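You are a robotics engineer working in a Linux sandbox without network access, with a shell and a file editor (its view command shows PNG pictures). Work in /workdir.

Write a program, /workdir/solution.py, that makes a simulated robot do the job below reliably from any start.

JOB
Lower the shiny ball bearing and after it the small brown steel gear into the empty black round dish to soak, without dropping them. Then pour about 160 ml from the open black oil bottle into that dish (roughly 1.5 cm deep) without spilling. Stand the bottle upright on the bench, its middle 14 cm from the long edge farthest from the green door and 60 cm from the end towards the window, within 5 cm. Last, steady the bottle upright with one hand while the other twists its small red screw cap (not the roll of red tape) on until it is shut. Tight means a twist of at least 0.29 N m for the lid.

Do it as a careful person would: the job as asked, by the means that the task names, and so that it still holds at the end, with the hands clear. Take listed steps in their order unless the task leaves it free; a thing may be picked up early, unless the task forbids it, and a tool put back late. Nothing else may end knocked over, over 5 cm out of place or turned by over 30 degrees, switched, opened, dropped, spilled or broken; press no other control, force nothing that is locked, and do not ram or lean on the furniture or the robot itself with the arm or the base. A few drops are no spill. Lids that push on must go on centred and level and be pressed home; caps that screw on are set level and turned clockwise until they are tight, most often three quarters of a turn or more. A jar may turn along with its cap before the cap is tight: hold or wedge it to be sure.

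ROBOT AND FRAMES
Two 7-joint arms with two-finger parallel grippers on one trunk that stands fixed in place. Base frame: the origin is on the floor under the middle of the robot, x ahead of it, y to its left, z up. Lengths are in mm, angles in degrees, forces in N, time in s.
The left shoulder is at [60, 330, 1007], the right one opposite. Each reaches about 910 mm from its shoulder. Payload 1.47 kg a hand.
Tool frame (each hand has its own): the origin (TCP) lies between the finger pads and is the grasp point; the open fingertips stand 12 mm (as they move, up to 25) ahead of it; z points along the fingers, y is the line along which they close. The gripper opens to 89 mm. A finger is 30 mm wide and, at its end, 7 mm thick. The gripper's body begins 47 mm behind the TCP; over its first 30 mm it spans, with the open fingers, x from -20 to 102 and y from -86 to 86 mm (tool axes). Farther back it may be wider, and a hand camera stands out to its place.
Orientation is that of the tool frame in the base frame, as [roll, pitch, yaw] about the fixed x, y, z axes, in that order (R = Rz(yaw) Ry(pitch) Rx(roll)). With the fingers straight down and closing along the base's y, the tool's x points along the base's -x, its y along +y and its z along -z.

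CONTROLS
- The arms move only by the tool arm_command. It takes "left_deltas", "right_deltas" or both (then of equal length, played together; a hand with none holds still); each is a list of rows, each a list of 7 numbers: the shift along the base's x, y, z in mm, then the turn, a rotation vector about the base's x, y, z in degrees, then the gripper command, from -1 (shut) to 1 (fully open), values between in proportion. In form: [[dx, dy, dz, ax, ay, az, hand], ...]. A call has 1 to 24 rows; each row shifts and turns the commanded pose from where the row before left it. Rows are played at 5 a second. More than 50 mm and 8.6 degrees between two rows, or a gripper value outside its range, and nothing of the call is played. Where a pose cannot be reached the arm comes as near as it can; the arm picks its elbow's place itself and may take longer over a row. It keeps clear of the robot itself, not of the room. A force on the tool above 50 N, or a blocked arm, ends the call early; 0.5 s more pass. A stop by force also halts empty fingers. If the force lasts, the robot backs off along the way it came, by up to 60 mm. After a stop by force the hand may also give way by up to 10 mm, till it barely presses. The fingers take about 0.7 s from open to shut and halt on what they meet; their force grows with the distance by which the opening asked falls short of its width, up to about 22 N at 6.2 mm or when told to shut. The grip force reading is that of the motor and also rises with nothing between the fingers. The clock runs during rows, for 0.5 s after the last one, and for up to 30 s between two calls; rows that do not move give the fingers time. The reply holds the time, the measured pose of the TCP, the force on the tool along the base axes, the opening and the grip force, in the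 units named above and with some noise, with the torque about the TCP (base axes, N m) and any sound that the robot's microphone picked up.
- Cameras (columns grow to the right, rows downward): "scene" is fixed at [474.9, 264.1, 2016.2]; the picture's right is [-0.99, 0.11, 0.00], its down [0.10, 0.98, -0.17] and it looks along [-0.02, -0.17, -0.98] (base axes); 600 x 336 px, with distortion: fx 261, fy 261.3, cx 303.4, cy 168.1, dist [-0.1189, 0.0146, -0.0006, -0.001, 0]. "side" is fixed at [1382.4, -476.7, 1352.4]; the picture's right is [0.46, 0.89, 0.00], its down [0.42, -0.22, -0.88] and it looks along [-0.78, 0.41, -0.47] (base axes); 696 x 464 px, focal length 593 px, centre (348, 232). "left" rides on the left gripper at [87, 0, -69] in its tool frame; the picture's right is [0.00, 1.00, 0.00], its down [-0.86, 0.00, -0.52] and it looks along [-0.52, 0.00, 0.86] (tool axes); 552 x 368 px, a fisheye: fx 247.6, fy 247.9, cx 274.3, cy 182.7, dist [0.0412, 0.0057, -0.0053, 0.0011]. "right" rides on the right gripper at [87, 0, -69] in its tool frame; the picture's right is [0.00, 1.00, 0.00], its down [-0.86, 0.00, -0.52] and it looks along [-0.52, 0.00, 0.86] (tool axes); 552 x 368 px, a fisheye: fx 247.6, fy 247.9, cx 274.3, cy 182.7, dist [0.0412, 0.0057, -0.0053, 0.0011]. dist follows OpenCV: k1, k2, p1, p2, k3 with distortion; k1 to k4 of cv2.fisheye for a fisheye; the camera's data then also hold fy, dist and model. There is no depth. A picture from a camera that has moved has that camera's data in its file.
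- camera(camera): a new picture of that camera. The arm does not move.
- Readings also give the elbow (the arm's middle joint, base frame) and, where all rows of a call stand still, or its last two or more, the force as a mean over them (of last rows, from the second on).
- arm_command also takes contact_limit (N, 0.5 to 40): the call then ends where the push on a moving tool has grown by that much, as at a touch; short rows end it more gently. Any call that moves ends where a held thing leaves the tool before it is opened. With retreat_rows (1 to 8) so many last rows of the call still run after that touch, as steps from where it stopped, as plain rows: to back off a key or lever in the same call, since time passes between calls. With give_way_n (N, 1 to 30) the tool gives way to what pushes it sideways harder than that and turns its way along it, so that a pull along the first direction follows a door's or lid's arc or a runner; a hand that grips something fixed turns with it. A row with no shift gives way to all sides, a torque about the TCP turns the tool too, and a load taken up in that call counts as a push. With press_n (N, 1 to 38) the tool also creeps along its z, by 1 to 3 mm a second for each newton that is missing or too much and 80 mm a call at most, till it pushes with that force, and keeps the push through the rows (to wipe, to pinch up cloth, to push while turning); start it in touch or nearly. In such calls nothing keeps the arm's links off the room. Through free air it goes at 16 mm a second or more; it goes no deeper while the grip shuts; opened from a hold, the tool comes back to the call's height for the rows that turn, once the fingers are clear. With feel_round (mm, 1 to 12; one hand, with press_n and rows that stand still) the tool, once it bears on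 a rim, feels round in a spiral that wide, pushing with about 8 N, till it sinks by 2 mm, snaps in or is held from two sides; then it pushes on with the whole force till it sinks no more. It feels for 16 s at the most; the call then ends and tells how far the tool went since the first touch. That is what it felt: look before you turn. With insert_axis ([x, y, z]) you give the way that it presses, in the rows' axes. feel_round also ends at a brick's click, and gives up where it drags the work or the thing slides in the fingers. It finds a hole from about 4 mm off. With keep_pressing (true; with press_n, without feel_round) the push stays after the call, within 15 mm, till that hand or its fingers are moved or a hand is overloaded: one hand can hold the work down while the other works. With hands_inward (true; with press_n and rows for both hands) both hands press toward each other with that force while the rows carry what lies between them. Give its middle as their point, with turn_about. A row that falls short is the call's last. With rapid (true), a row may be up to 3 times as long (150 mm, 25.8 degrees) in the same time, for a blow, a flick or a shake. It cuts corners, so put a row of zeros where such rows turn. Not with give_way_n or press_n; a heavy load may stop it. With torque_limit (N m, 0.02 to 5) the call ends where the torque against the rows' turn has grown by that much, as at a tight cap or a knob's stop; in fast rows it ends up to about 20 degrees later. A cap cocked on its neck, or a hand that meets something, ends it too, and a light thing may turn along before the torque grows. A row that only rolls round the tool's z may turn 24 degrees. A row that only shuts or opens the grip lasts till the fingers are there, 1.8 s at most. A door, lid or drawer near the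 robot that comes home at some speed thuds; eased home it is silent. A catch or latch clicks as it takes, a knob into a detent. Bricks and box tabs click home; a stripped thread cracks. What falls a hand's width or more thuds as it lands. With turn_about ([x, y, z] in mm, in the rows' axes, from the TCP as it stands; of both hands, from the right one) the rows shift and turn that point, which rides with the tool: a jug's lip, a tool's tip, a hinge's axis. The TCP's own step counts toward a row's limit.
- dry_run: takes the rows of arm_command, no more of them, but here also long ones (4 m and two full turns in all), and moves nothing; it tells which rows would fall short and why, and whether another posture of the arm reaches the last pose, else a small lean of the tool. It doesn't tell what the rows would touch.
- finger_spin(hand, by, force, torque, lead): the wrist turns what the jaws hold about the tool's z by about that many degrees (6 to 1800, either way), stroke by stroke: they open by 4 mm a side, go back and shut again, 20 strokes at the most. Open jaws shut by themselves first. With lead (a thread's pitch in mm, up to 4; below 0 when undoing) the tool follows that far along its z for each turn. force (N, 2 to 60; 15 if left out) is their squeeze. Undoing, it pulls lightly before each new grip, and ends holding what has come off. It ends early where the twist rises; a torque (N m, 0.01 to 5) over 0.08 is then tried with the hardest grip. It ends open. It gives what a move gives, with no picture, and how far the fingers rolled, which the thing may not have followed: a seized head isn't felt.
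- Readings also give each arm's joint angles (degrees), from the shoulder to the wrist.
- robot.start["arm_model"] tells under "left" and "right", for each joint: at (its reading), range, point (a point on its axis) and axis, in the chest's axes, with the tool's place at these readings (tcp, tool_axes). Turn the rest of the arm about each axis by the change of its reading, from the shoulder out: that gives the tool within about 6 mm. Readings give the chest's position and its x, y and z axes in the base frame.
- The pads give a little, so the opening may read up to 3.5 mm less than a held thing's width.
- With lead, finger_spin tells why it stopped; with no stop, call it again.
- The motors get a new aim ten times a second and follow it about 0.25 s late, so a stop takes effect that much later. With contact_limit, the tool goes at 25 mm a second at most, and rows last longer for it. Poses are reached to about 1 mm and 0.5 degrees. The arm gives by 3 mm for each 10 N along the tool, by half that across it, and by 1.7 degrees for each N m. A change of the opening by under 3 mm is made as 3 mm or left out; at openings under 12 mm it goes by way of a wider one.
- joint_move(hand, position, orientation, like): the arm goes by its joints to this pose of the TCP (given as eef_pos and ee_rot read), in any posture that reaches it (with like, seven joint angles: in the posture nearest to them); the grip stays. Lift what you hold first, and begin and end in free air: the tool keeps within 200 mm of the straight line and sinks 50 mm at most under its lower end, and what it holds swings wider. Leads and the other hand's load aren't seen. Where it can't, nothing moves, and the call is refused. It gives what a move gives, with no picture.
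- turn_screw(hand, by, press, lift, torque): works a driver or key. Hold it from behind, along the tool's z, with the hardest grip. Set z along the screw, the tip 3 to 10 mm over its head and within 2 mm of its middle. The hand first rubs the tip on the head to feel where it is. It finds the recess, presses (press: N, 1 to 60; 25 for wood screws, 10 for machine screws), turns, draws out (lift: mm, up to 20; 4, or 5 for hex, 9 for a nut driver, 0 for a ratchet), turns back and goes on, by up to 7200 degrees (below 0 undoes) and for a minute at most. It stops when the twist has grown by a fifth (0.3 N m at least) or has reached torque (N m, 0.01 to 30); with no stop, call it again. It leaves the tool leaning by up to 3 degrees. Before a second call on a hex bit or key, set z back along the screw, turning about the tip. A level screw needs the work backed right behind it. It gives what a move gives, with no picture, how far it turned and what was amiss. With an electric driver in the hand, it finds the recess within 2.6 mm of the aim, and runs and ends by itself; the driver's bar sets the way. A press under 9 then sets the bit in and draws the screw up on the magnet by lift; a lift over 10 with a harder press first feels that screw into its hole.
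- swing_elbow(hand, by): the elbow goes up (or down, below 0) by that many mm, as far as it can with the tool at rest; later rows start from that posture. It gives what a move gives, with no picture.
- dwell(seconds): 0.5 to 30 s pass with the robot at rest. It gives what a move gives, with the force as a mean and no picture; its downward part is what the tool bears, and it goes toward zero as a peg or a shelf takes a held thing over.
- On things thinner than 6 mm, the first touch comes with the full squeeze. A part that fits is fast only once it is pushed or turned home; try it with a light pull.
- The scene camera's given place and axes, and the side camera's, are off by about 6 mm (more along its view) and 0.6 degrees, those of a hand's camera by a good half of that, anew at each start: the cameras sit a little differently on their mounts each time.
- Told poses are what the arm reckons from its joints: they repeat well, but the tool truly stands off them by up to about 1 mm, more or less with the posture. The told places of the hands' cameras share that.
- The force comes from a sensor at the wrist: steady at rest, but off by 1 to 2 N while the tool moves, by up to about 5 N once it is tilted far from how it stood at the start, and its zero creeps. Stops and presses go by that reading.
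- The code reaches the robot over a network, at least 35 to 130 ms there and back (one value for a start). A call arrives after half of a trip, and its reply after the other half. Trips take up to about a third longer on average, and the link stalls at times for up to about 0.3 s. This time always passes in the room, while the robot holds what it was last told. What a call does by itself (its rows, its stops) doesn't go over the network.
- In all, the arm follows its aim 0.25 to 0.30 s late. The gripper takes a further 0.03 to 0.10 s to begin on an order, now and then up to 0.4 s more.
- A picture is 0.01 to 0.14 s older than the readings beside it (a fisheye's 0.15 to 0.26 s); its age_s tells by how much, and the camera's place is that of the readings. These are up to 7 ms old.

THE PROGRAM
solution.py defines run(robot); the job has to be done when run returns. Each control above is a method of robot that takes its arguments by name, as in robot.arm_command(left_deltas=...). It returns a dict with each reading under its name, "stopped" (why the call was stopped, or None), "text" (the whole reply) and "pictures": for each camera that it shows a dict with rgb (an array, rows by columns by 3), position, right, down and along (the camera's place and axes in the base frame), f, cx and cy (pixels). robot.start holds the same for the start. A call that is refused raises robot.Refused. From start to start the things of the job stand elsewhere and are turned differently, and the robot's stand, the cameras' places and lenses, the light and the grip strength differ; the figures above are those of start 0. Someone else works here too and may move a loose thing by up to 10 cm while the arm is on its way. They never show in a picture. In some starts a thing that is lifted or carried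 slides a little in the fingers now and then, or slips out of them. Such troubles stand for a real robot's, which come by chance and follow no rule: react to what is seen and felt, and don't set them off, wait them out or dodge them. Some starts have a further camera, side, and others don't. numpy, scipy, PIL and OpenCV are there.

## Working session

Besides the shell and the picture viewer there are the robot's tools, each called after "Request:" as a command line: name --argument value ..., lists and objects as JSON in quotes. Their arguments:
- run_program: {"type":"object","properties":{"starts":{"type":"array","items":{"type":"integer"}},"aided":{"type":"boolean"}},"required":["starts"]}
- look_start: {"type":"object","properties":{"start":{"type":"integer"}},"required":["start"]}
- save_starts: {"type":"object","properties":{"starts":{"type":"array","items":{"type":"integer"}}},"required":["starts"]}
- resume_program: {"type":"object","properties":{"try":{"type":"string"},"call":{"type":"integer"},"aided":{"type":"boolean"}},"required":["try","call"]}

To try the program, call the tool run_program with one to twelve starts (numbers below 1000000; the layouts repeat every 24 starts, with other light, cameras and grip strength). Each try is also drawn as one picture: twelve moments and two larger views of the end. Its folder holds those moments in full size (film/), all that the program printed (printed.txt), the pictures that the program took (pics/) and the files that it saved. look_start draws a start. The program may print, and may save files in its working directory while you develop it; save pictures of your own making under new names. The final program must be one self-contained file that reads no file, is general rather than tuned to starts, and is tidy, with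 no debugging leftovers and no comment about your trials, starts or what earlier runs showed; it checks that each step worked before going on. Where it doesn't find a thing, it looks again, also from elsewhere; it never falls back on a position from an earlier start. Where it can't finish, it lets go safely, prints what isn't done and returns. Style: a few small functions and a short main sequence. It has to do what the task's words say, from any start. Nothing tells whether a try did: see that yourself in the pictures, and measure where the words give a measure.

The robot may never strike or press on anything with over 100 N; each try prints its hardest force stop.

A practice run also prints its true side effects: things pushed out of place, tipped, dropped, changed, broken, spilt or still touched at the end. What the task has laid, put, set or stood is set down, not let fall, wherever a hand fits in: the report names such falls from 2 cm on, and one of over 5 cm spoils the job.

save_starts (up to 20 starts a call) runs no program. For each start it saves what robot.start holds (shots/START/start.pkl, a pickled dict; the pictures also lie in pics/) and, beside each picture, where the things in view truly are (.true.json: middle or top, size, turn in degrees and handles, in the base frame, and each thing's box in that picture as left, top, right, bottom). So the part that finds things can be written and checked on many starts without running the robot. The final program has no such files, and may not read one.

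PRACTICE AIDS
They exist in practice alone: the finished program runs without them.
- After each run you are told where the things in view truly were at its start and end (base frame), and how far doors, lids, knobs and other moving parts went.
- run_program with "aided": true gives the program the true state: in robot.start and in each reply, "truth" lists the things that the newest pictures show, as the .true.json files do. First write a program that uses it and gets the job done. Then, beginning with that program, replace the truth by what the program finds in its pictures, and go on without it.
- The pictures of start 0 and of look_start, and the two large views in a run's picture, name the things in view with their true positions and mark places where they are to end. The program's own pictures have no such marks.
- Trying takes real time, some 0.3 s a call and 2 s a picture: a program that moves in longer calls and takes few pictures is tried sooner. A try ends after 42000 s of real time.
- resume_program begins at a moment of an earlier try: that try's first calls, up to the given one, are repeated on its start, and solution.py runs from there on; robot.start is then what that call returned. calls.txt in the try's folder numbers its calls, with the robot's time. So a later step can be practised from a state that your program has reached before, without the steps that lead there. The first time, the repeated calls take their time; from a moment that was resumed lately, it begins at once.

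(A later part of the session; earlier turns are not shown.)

View /workdir/pics/m_right_0.png

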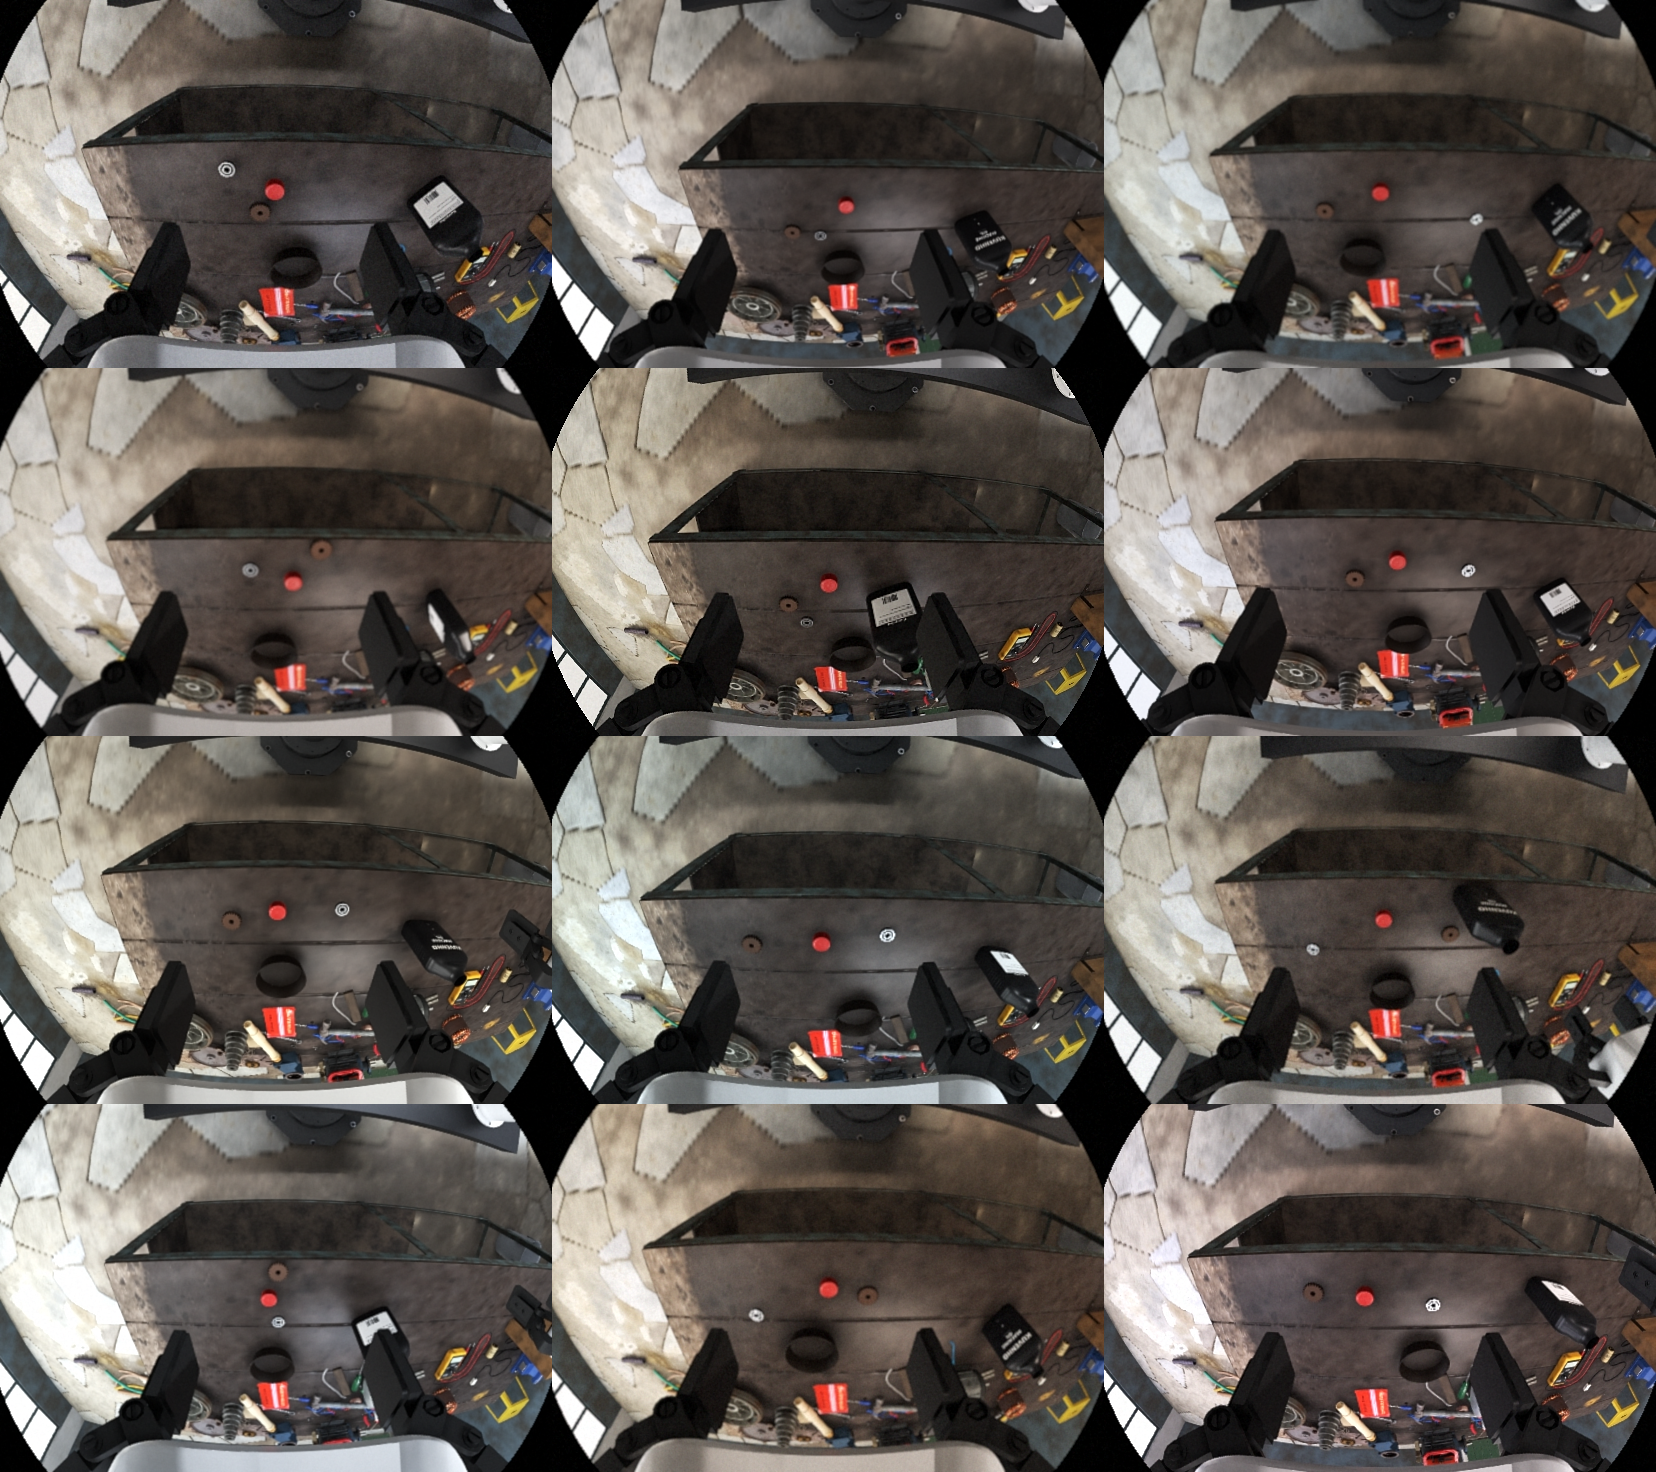

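View /workdir/pics/m_scene_0.png

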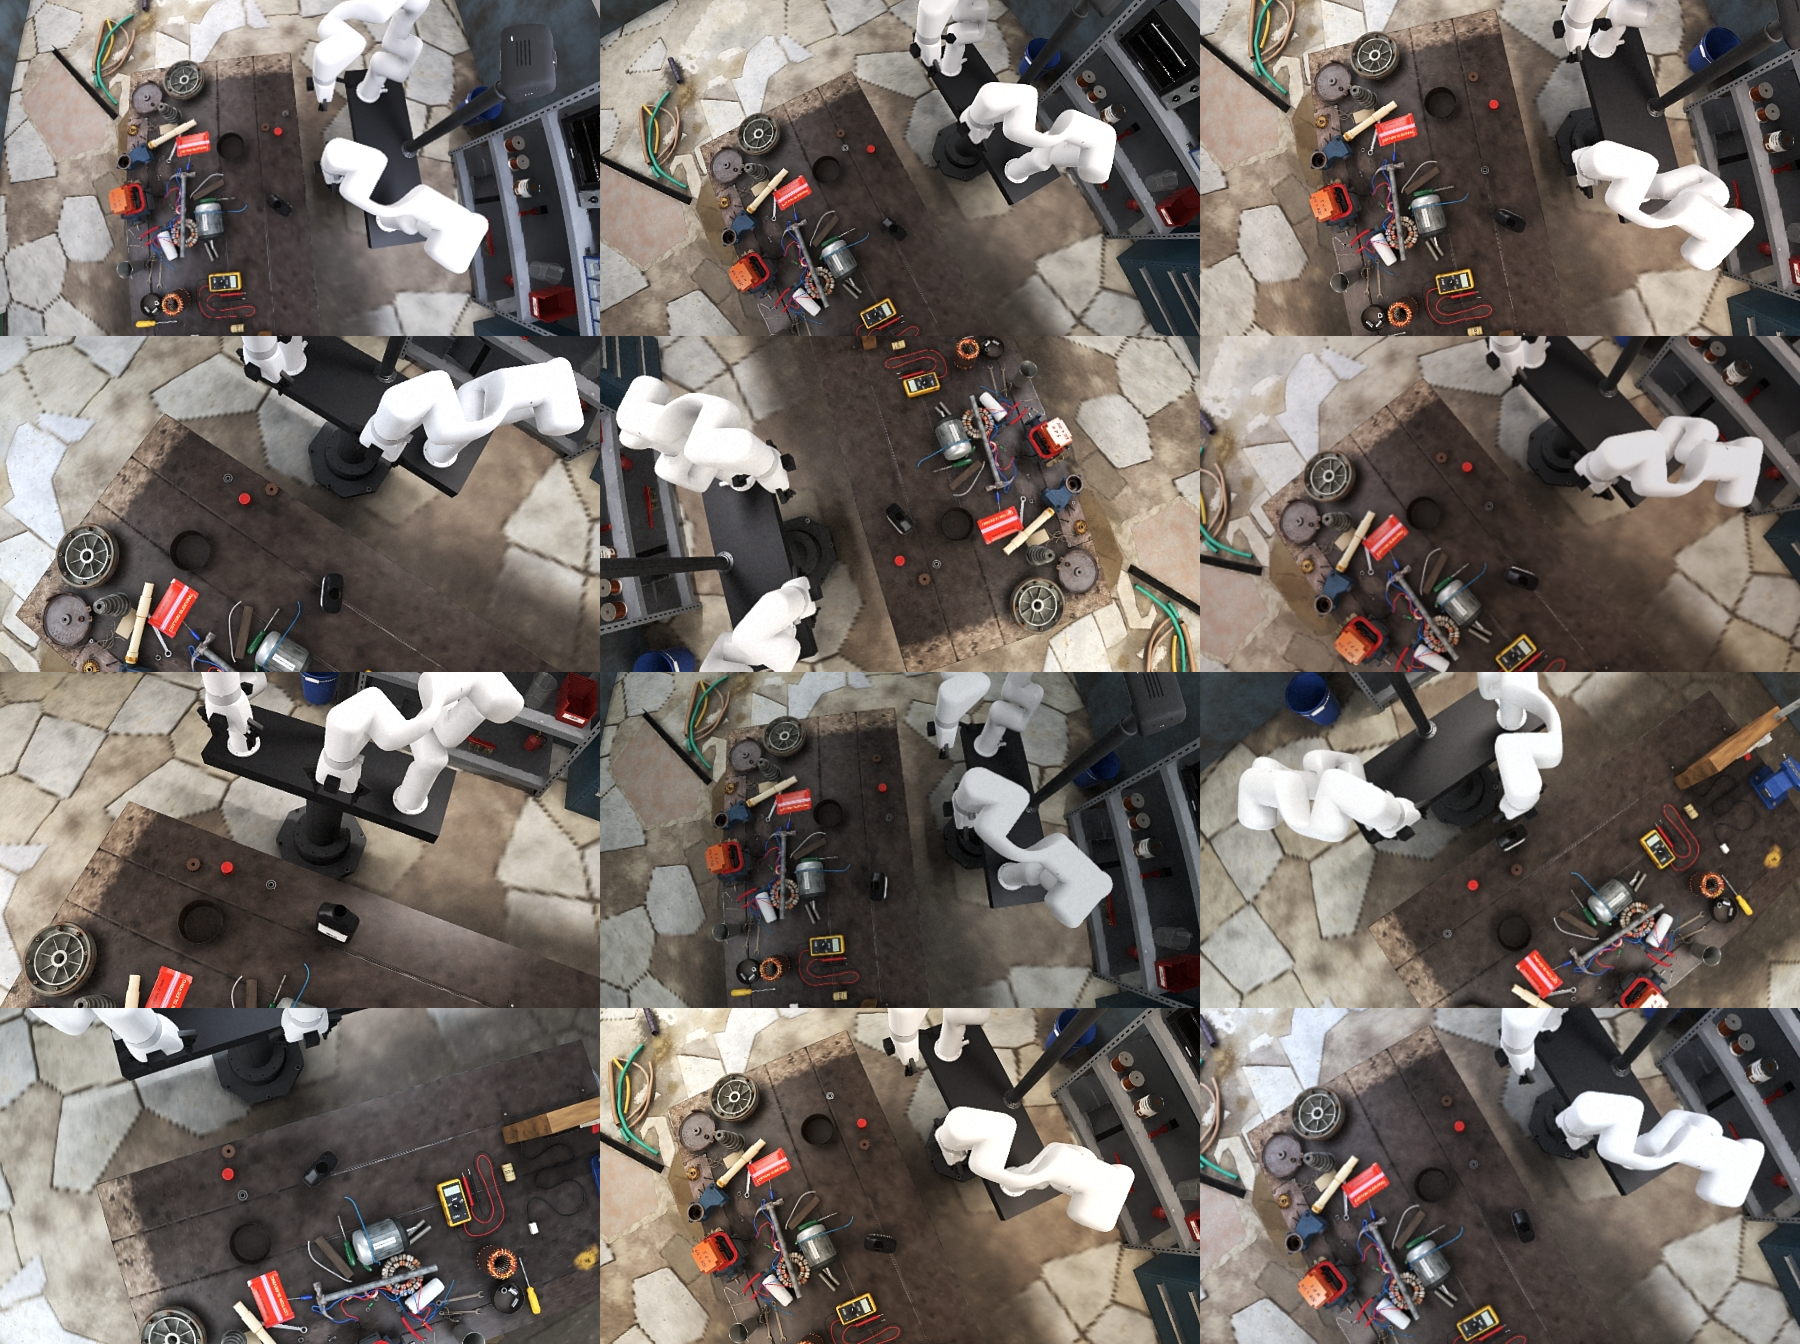

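View /workdir/pics/m_side_0.png

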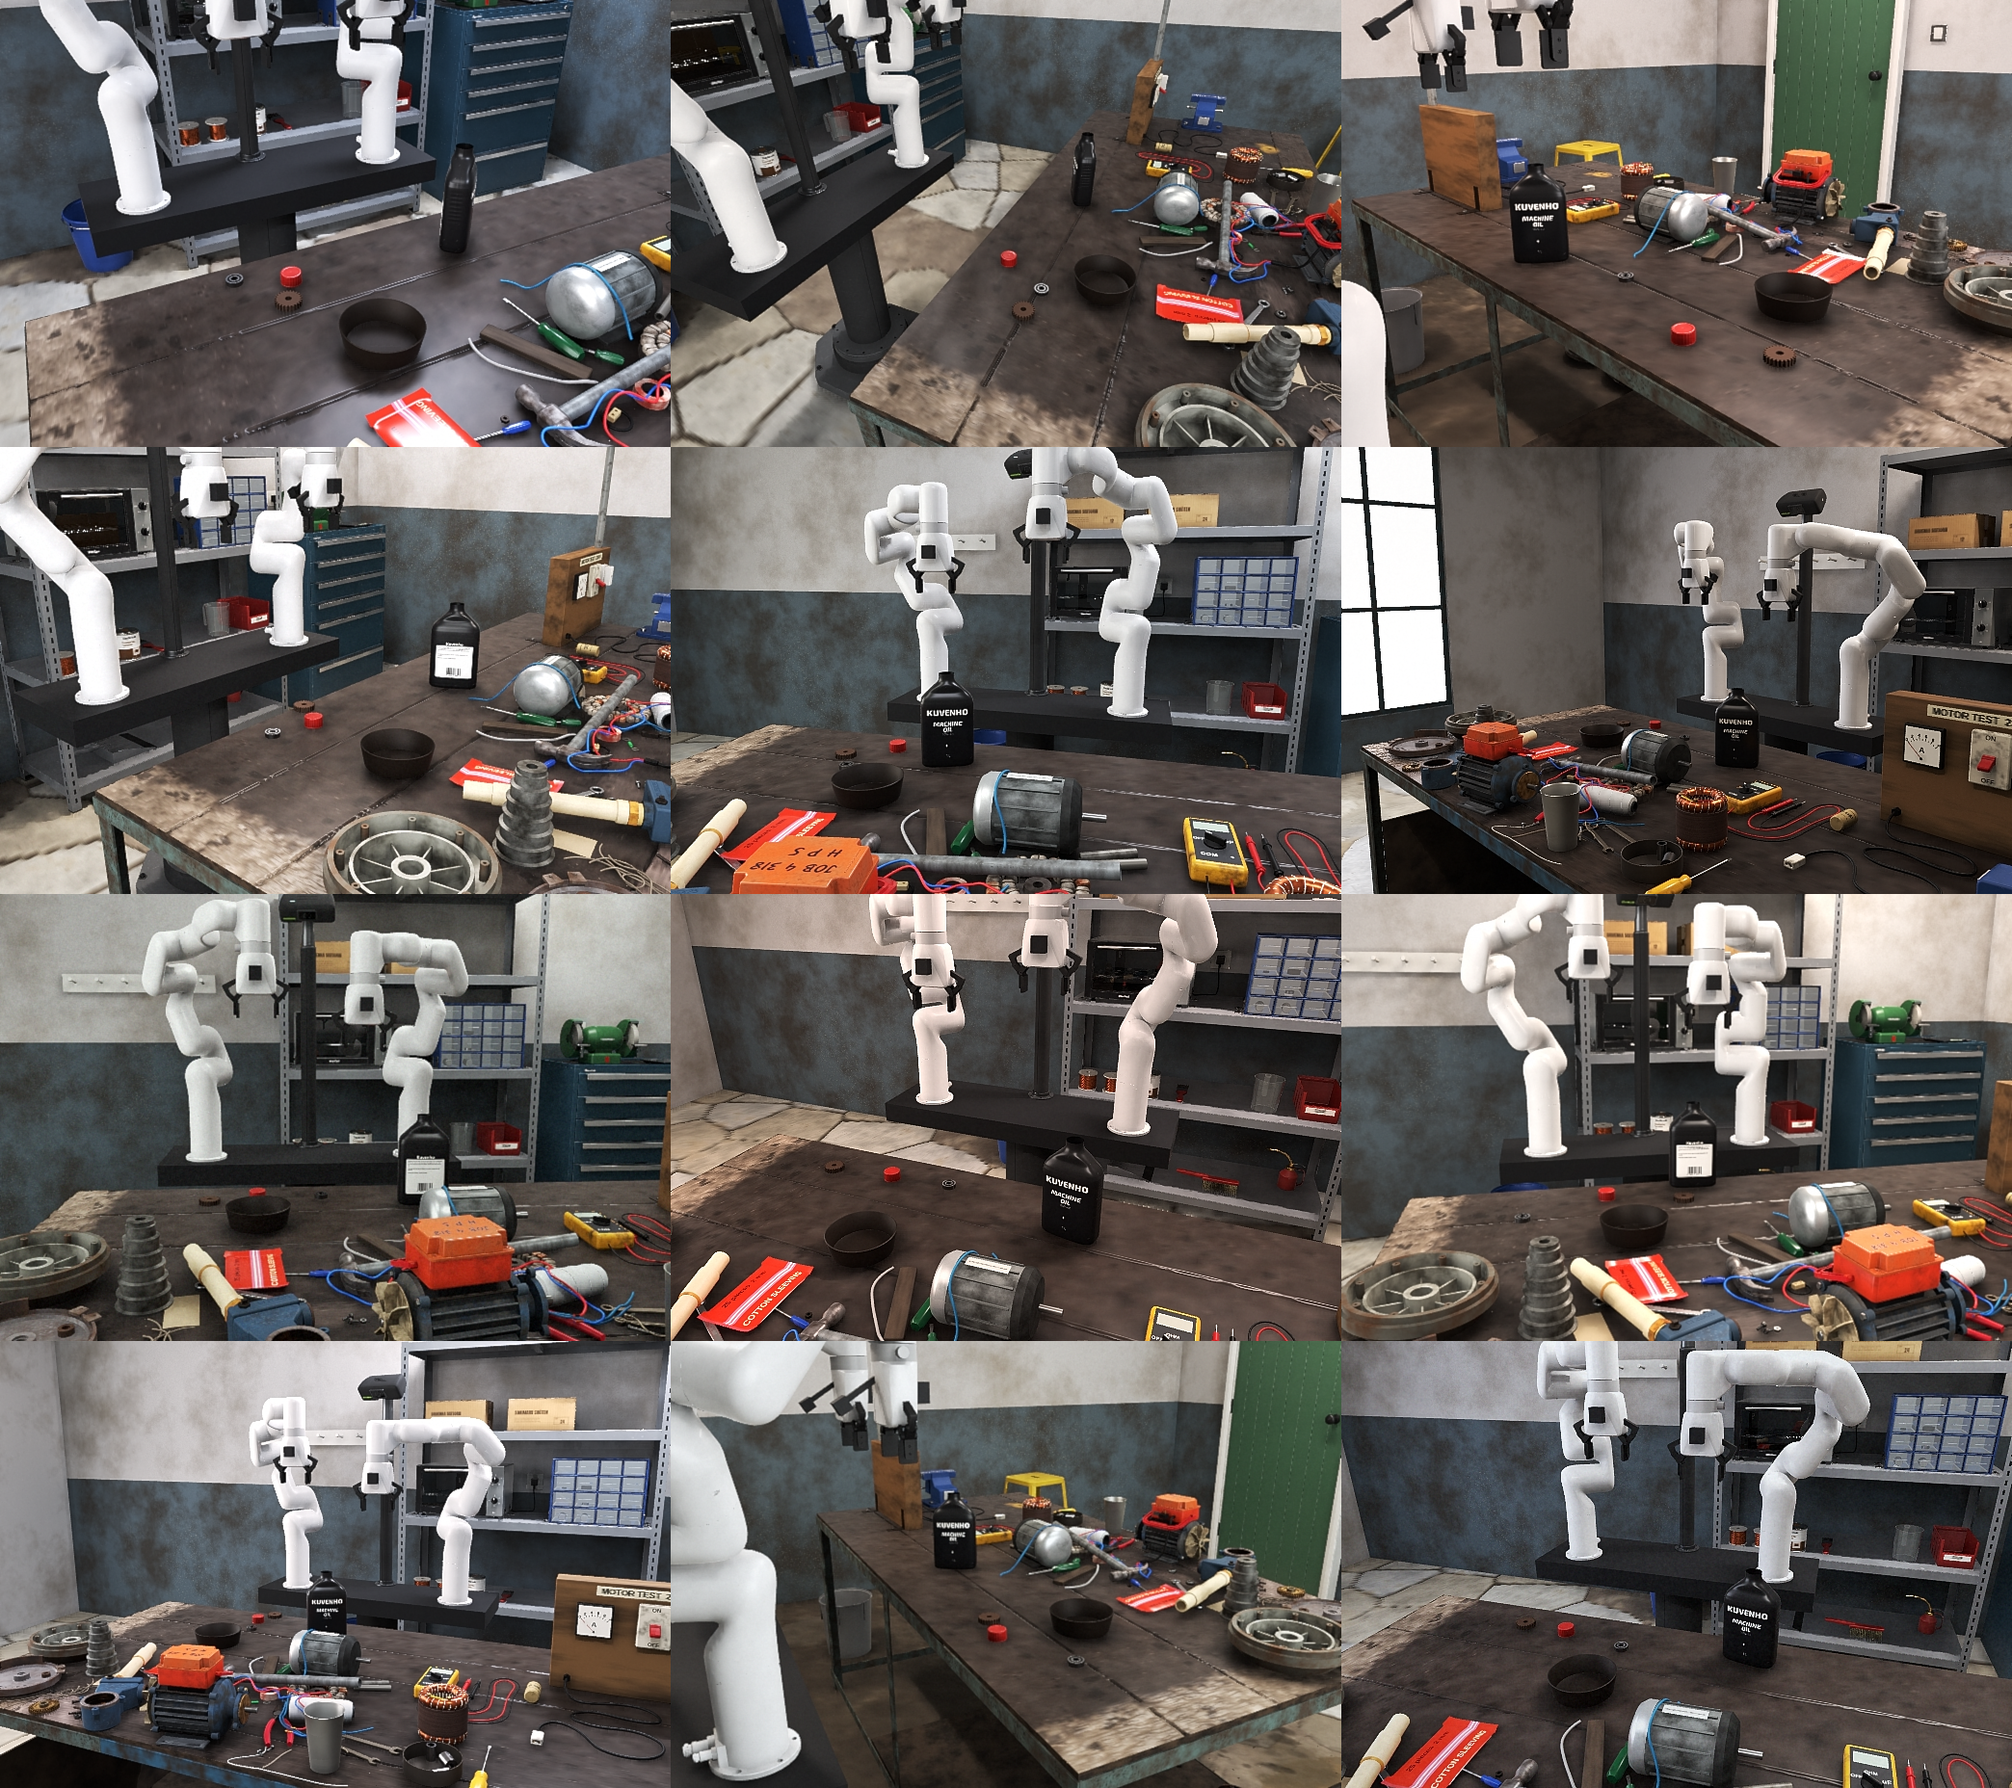

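```bash
mkdir -p /workdir/dev; cd /workdir; cat > dev/base.py <<'E'
import numpy as np, cv2, pickle, os
from scipy.spatial.transform import Rotation as Rot
np.set_printoptions(precision=2, suppress=True, linewidth=160)
def V(*a): return np.array(a, float)
def rz(d): return Rot.from_euler('z', d, degrees=True).as_matrix()
def tool(heading, lean, roll=0):
    """fingers down, leaning out by lean toward heading; camera on the near/upper side"""
    return rz(heading) @ Rot.from_euler('y', -lean, degrees=True).as_matrix() @ np.diag([-1., 1, -1]) @ rz(roll)
class Bot:
    def __init__(s, robot):
        s.r = robot; s.last = robot.start
        s.grip = {h: min(1, robot.start[h+'_width']/44.4-1) for h in ('left','right')}
        s.n = 0
    def pos(s, h): return np.array(s.last[h+'_eef_pos'], float)
    def rot(s, h): return Rot.from_euler('xyz', s.last[h+'_ee_rot'], degrees=True).as_matrix()
    def call(s, name, **k):
        r = getattr(s.r, name)(**k)
        if 'left_eef_pos' in r: s.last = r
        return r
    def rows(s, h, p, R, step=35, turn=7):
        p0, R0 = s.pos(h), s.rot(h)
        d = np.asarray(p, float)-p0
        w = Rot.from_matrix((R0 if R is None else R) @ R0.T).as_rotvec(degrees=True)
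        n = int(max(1, np.ceil(np.linalg.norm(d)/step), np.ceil(np.linalg.norm(w)/turn)))
        return [[*map(float, d/n), *map(float, w/n), float(s.grip[h])]]*n
    def move(s, h, p, R=None, step=35, turn=7, **k):
        rows = s.rows(h, p, R, step, turn)
        for i in range(0, len(rows), 24):
            r = s.call('arm_command', **{h+'_deltas': rows[i:i+24]}, **k)
            if r['stopped']:
                print('STOP', r['stopped']); break
        return r
    def width(s, h, w, n=1):
        s.grip[h] = float(np.clip(w/44.4-1, -1, 1))
        return s.call('arm_command', **{h+'_deltas': [[0,0,0,0,0,0,s.grip[h]]]*n})
    def pic(s, cam, tag=''):
        r = s.call('camera', camera=cam)
        return r['pictures'][cam]
E
cat > dev/e1.py <<'E'
def run(robot):
    import sys
    print(os.getcwd(), os.listdir('.'), sys.version)
    b = Bot(robot)
    T = {t['name']: t for t in robot.start['truth']}
    print(robot.start['truth'])
    for s in (0.5,0.5,0.5,2,2,2,8,8):
        r = b.call('dwell', seconds=s); print(s, r['time_s'], r['right_force'], r['right_moment'], r['left_force'])
    print(r['text']); print(list(r.keys()))
    r = b.move('right', V(520,-340,900), tool(0,0))
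    print(r['text']); print(list(r.keys()), list(r.get('pictures',{})))
    print(b.call('dry_run', right_deltas=b.rows('right', V(900,-100,800), tool(0,0), 50, 8.5)))
    for w in (88.8, 60, 42, 32, 0):
        b.width('right', w, 2)
        b.move('right', V(520,-340,785), tool(0,0))
        r = b.move('right', V(520,-340,750), tool(0,0), step=2, contact_limit=3)
        print('touch', w, r['right_width'], r['right_eef_pos'], r['right_force'], r['right_finger_force'])
        if w == 60: print(r['text'])
        b.move('right', V(520,-340,790), tool(0,0))
        b.pic('right')
    b.width('right', 88.8)
    for n in ('new ball bearing','steel gear','lid'):
        c = V(*T[n]['centre'])
        b.move('right', c+V(0,0,70), tool(0,0)); b.pic('right')
    c = V(*T['black parts dish']['centre'])
    b.move('right', c+V(-60,0,130), tool(15,25)); b.pic('right')
    b.move('right', c+V(-20,0,70), tool(15,25)); b.pic('right'); b.pic('side')
    b.move('right', V(450,-350,1000), tool(0,0))
    c = V(*T['oil bottle']['centre'])
    b.move('left', c+V(0,0,220), tool(0,0)); b.pic('left')
    b.move('left', c+V(87,0,220), tool(0,0)); b.pic('left')
    b.move('left', c+V(-100,100,220), tool(-44,45)); b.pic('left')
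    b.move('left', c+V(-130,130,30), tool(-44,70)); b.pic('left'); b.pic('side')
    b.move('left', c+V(-130,130,220), tool(-44,45))
    b.move('right', V(420,60,1000), tool(46,45))
    b.move('right', V(440,80,860), tool(46,75)); b.pic('right'); b.pic('side'); b.pic('scene')
E
cat dev/base.py dev/e1.py > solution.py
```

```text
(no output)
```

Request:
run_program --starts '[0]' --aided true

```text
start 0: the program ran to its end; ended at 84 s after 63 calls; force stops 0; side effects: none; picture: runs/003_start0/film.png
truly, at the start (base frame, mm): new ball bearing middle [505.0, -246.0, 755.0], turned -34.0 degrees; black parts dish middle [785.0, -95.0, 773.0], turned 90.0 degrees; steel gear middle [612.0, -182.0, 756.0], turned 148.0 degrees; oil bottle middle [568.0, 215.0, 861.0], turned 136.0 degrees; bare back strip top [580.0, 100.0, 750.0], turned 90.0 degrees; lid middle [550.0, -150.0, 761.0], turned 90.0 degrees
truly, at the end (base frame, mm): new ball bearing middle [505.0, -246.0, 755.0], turned -34.0 degrees; black parts dish middle [785.0, -95.0, 773.0], turned 90.0 degrees; steel gear middle [612.0, -182.0, 756.0], turned 148.0 degrees; oil bottle middle [568.0, 215.0, 861.0], turned 136.0 degrees; bare back strip top [580.0, 100.0, 750.0], turned 90.0 degrees; lid middle [550.0, -150.0, 761.0], turned 90.0 degrees; teal wire middle [864.0, 218.0, 813.0]
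truly, parts that move: cooler motor shaft turns from 0 (shut) to 360 (open) degrees: -0 at the start, -0 to -0 on the way, -0 at the end
, 'size': [42.0, 42.0, 12.0], 'yaw': 148.0, 'tilt': 0, 'foot_top_z': [750.0, 762.0]}, {'name': 'oil bottle', 'centre': [568.0, 215.0, 861.0], 'size': [117.0, 58.0, 223.0], 'yaw': 136.0, 'tilt': 0, 'foot_top_z': [750.0, 973.0]}, {'name': 'bare back strip', 'top': [580.0, 100.0, 750.0], 'size': [1200.0, 240.0], 'yaw': 90.0}, {'name': 'lid', 'centre': [550.0, -150.0, 761.0], 'size': [40.0, 40.0, 22.0], 'yaw': 90.0, 'tilt': 0, 'foot_top_z': [750.0, 772.0]}], 'pictures': {}}
STOP stopped in row 14 (right hand): the force on the tool changed by as much as was asked; the commanded pose now lies on the row's line, as far along as the tool got
touch 88.8 88.8 [521.0, -340.2, 762.1] [0.1, -0.2, 0.0] 0.0
STOP stopped in row 9 (right hand): the force on the tool changed by as much as was asked; the commanded pose now lies on the row's line, as far along as the tool got
touch 60 60.0 [520.7, -340.0, 770.8] [0.1, -0.5, 0.4] 0.1
time_s: 42.0
left_eef_pos: [369.6, 129.3, 1131.4]
left_ee_rot: [-180.0, 0.0, -180.0]
left_force: [0.2, 0.1, 0.1]
left_moment: [-0.01, 0.03, 0.01]
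left_width: 88.8
left_finger_force: 0.1
left_joint angles: [45.9, -20.1, -10.1, 109.6, -3.4, 90.2, -143.5]
left_elbow: [30.0, 373.9, 1299.9]
right_eef_pos: [520.7, -340.0, 770.8]
right_ee_rot: [180.0, 0.0, -179.9]
right_force: [0.1, -0.5, 0.4]
right_moment: [0.04, 0.01, 0.01]
right_width: 60.0
right_finger_force: 0.1
right_joint angles: [123.5, -31.5, -125.0, 128.1, -41.3, 40.3, -152.1]
right_elbow: [194.9, -454.9, 1241.0]
right joints allow a turn about the tool's z of: [350.0, -40.0]
chest position: [0.1, 0.0, 1007.1]
chest axes: [[1.0, 0.0, 0.0], [0.0, 1.0, 0.0], [0.0, 0.0, 1.0]]
stopped in row 9 (right hand): the force on the tool changed by as much as was asked; the commanded pose now lies on the row's line, as far along as the tool got
STOP stopped in row 8 (right hand): the force on the tool changed by as much as was asked; the commanded pose now lies on the row's line, as far along as the tool got
touch 42 42.0 [520.4, -340.3, 773.7] [0.4, -0.4, 0.8] 0.0
STOP stopped in row 7 (right hand): the force on the tool changed by as much as was asked; the commanded pose now lies on the row's line, as far along as the tool got
touch 32 31.9 [520.3, -340.4, 774.8] [0.5, -0.4, 0.5] 0.0
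STOP stopped in row 7 (right hand): the force on the tool changed by as much as was asked; the commanded pose now lies on the row's line, as far along as the tool got
touch 0 0.0 [519.9, -340.5, 774.2] [0.3, -0.3, 0.1] 18.1
```

```bash
cd /workdir; ls runs runs/003_start0 runs/003_start0/*/ | head -120; cut -c1-400 runs/003_start0/printed.txt | head -70; head -30 runs/003_start0/calls.txt | cut -c1-200
```

```text
runs:
003_start0

runs/003_start0:
calls.txt
film
film.png
pics
printed.txt
solution.py

runs/003_start0/film/:
00_0s.png
01_6s.png
02_19s.png
03_28s.png
04_39s.png
05_44s.png
06_55s.png
07_60s.png
08_72s.png
09_77s.png
10_84s.png
11_84s.png

runs/003_start0/pics/:
000_left.json
000_left.png
000_right.json
000_right.png
000_scene.json
000_scene.png
000_side.json
000_side.png
020_right.json
020_right.png
026_right.json
026_right.png
032_right.json
032_right.png
038_right.json
038_right.png
044_right.json
044_right.png
048_right.json
048_right.png
050_right.json
050_right.png
052_right.json
052_right.png
054_right.json
054_right.png
057_right.json
057_right.png
058_side.json
058_side.png
062_left.json
062_left.png
064_left.json
064_left.png
066_left.json
066_left.png
068_left.json
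068_left.png
069_side.json
069_side.png
075_right.json
075_right.png
076_side.json
076_side.png
077_scene.json
077_scene.png
/workdir/runs/003_start0 ['.link', 'solution.py', 'printed.txt', 'pics'] 3.13.15 (main, Aug  5 2026, 12:25:43) [GCC 15.3.0]
[{'name': 'new ball bearing', 'centre': [505.0, -246.0, 755.0], 'size': [32.0, 32.0, 10.0], 'yaw': -34.0, 'tilt': 0, 'foot_top_z': [750.0, 760.0]}, {'name': 'black parts dish', 'centre': [785.0, -95.0, 773.0], 'size': [136.0, 133.0, 46.0], 'yaw': 90.0, 'tilt': 0, 'foot_top_z': [750.0, 796.0]}, {'name': 'steel gear', 'centre': [612.0, -182.0, 756.0], 'size': [42.0, 42.0, 12.0], 'yaw': 148.0, 'tilt'
0.5 1.1 [0.1, -0.1, -0.2] [0.02, 0.01, 0.0] [0.0, -0.1, 0.0]
0.5 2.1 [0.1, 0.0, -0.1] [0.0, 0.01, 0.0] [0.1, 0.0, 0.0]
0.5 3.1 [0.2, 0.0, -0.1] [0.0, 0.03, 0.0] [0.0, 0.0, -0.1]
2 5.7 [0.1, 0.0, -0.1] [0.01, 0.01, 0.0] [0.1, -0.1, -0.1]
2 8.3 [0.2, -0.3, 0.0] [0.04, 0.02, 0.0] [0.0, -0.1, 0.0]
2 10.8 [0.0, -0.2, -0.2] [0.03, 0.0, 0.0] [0.1, -0.1, 0.0]
8 19.4 [0.0, -0.1, -0.2] [0.01, 0.0, 0.0] [0.0, -0.1, 0.1]
8 27.9 [0.0, -0.1, -0.2] [0.02, 0.01, 0.0] [0.2, 0.0, 0.0]
time_s: 27.9
left_eef_pos: [369.7, 129.2, 1131.4]
left_ee_rot: [-180.0, 0.0, -180.0]
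left_force: [0.2, 0.0, 0.0]
left_mean force: [0.11, -0.05, 0.06]
left_moment: [0.0, 0.03, 0.0]
left_width: 88.8
left_finger_force: 0.0
left_joint angles: [45.9, -20.1, -10.1, 109.6, -3.4, 90.2, -143.6]
left_elbow: [30.0, 373.9, 1299.9]
right_eef_pos: [361.0, -152.0, 1116.9]
right_ee_rot: [180.0, 0.0, 180.0]
right_force: [0.0, -0.1, -0.2]
right_mean force: [0.01, -0.09, -0.14]
right_moment: [0.02, 0.01, 0.0]
right_width: 88.8
right_finger_force: 0.0
right_joint angles: [61.7, -26.7, -22.9, 115.3, -10.1, 89.5, -138.9]
right_elbow: [36.0, -416.9, 1291.0]
chest position: [0.1, 0.0, 1007.1]
chest axes: [[1.0, 0.0, 0.0], [0.0, 1.0, 0.0], [0.0, 0.0, 1.0]]
['stopped', 'text', 'time_s', 'left_eef_pos', 'left_ee_rot', 'left_force', 'left_mean force', 'left_moment', 'left_width', 'left_finger_force', 'left_joint angles', 'left_elbow', 'right_eef_pos', 'right_ee_rot', 'right_force', 'right_mean force', 'right_moment', 'right_width', 'right_finger_force', 'right_joint angles', 'right_elbow', 'chest position', 'chest axes', 'truth', 'pictures']
time_s: 30.7
left_eef_pos: [369.7, 129.5, 1131.4]
left_ee_rot: [-180.0, 0.0, -179.9]
left_force: [0.1, -0.2, 0.1]
left_moment: [0.02, 0.02, 0.01]
left_width: 88.8
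left_finger_force: 0.0
left_joint angles: [45.9, -20.1, -10.1, 109.7, -3.5, 90.2, -143.5]
left_elbow: [30.0, 373.9, 1299.9]
right_eef_pos: [520.6, -339.4, 900.9]
right_ee_rot: [180.0, 0.0, -179.8]
right_force: [0.3, 0.0, 0.0]
right_moment: [0.02, 0.04, 0.0]
right_width: 88.8
right_finger_force: 0.0
right_joint angles: [105.2, -11.0, -104.2, 124.8, -13.3, 53.3, -171.3]
right_elbow: [126.9, -383.0, 1292.0]
right joints allow a turn about the tool's z of: [350.0, -30.0]
chest position: [0.1, 0.1, 1007.1]
chest axes: [[1.0, 0.0001, 0.0], [-0.0001, 1.0, 0.0], [0.0, 0.0, 1.0]]
['stopped', 'text', 'time_s', 'left_eef_pos', 'left_ee_rot', 'left_force', 'left_moment', 'left_width', 'left_finger_force', 'left_joint angles', 'left_elbow', 'right_eef_pos', 'right_ee_rot', 'right_force', 'right_moment', 'right_width', 'right_finger_force', 'right_joint angles', 'right_elbow', "right joints allow a turn about the tool's z of", 'chest position', 'chest axes', 'truth', 'pictures'
{'stopped': None, 'text': 'right hand would fall short: row 7, 8, 9, 10 (row 7: joint 1 at its end (1 is at the shoulder); short by 30.0 mm and 0.0 degrees; no clear posture reaches the last pose from here)', 'right hand would fall short': 'row 7, 8, 9, 10 (row 7: joint 1 at its end (1 is at the shoulder); short by 30.0 mm and 0.0 degrees; no clear posture reaches the last pose from here)', 'truth
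STOP stopped in row 14 (right hand): the force on the tool changed by as much as was asked; the commanded pose now lies on the row's line, as far along as the tool got
touch 88.8 88.8 [521.0, -340.2, 762.1] [0.1, -0.2, 0.0] 0.0
STOP stopped in row 9 (right hand): the force on the tool changed by as much as was asked; the commanded pose now lies on the row's line, as far along as the tool got
touch 60 60.0 [520.7, -340.0, 770.8] [0.1, -0.5, 0.4] 0.1
time_s: 42.0
left_eef_pos: [369.6, 129.3, 1131.4]
left_ee_rot: [-180.0, 0.0, -180.0]
left_force: [0.2, 0.1, 0.1]
left_moment: [-0.01, 0.03, 0.01]
left_width: 88.8
left_finger_force: 0.1
left_joint angles: [45.9, -20.1, -10.1, 109.6, -3.4, 90.2, -143.5]
left_elbow: [30.0, 373.9, 1299.9]
right_eef_pos: [520.7, -340.0, 770.8]
right_ee_rot: [180.0, 0.0, -179.9]
right_force: [0.1, -0.5, 0.4]
1 1.1 s dwell
2 2.1 s dwell
3 3.1 s dwell
4 5.7 s dwell
5 8.3 s dwell
6 10.8 s dwell
7 19.4 s dwell
8 27.9 s dwell
9 30.7 s arm_command
10 30.8 s dry_run
11 31.8 s arm_command
12 33.3 s arm_command
13 36.7 s arm_command
14 37.5 s arm_command
15 37.6 s camera
16 38.8 s arm_command
17 39.5 s arm_command
18 42.0 s arm_command
19 42.8 s arm_command
20 42.8 s camera
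21 44.0 s arm_command
22 44.8 s arm_command
23 47.0 s arm_command
24 47.8 s arm_command
25 47.8 s camera
26 49.0 s arm_command
27 49.8 s arm_command
28 51.9 s arm_command
29 52.7 s arm_command
30 52.7 s camera
```

View /workdir/runs/003_start0/film.png

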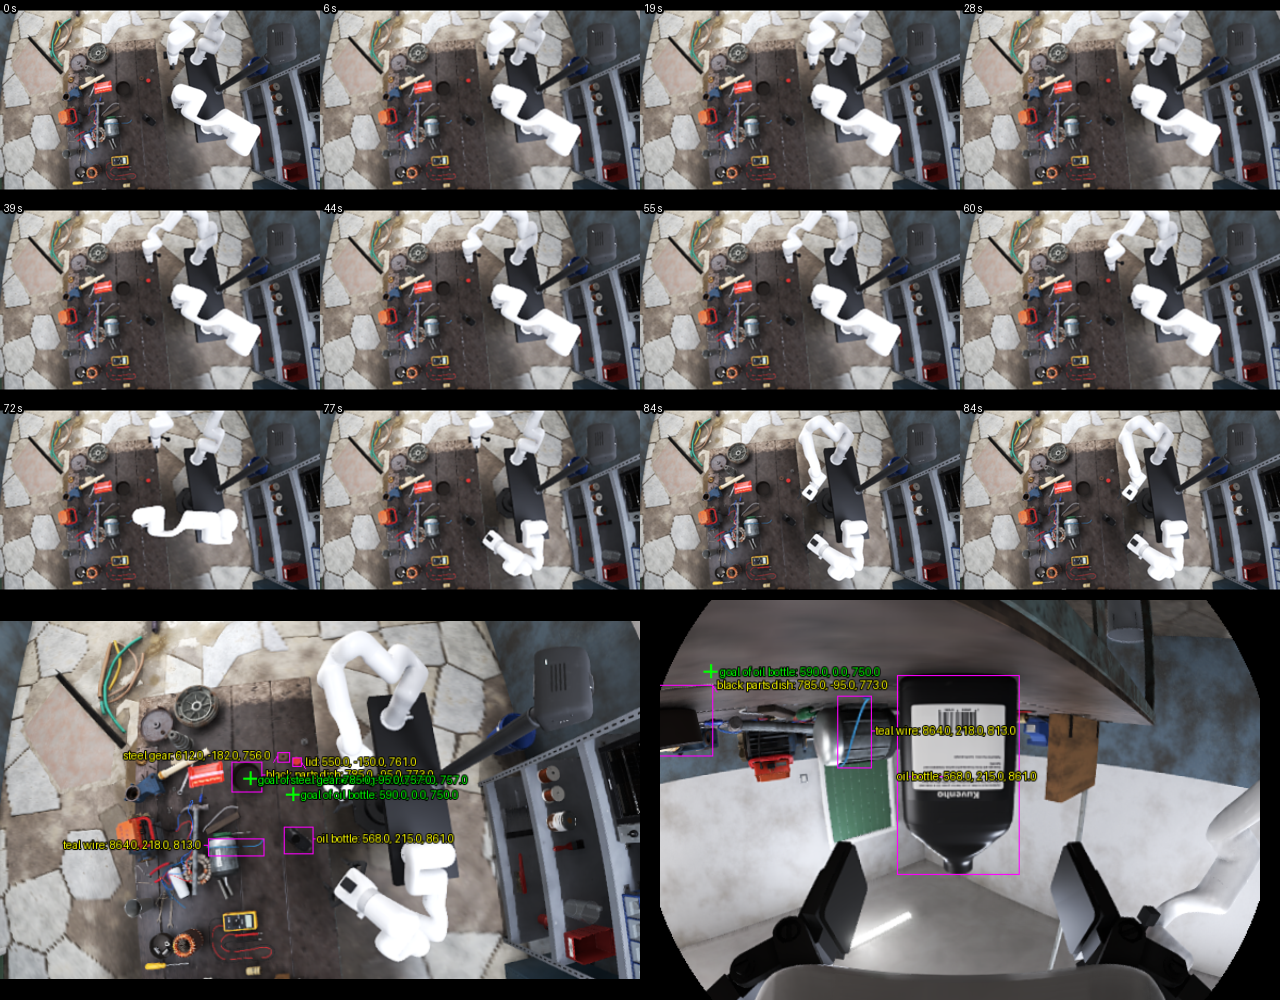

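```bash
cd /workdir; cat > dev/mont.py <<'E'
import sys
from PIL import Image, ImageDraw
out, cols, scale = sys.argv[1], int(sys.argv[2]), float(sys.argv[3])
ims=[Image.open(f).convert('RGB') for f in sys.argv[4:]]
w=int(max(i.width for i in ims)*scale);h=int(max(i.height for i in ims)*scale)
rows=(len(ims)+cols-1)//cols
M=Image.new('RGB',(w*cols,h*rows))
for i,(im,f) in enumerate(zip(ims,sys.argv[4:])):
    im=im.resize((int(im.width*scale),int(im.height*scale)),Image.LANCZOS)
    ImageDraw.Draw(im).text((2,2),'/'.join(f.split('/')[-3:])[-40:],fill=(255,255,0))
    M.paste(im,((i%cols)*w,(i//cols)*h))
M.save(out)
E
cd runs/003_start0/pics; python3 /workdir/dev/mont.py /workdir/pics/a.png 3 1 032_right.png 048_right.png 050_right.png 052_right.png 054_right.png 057_right.png 062_left.png 064_left.png 066_left.png
```

```text
(no output)
```

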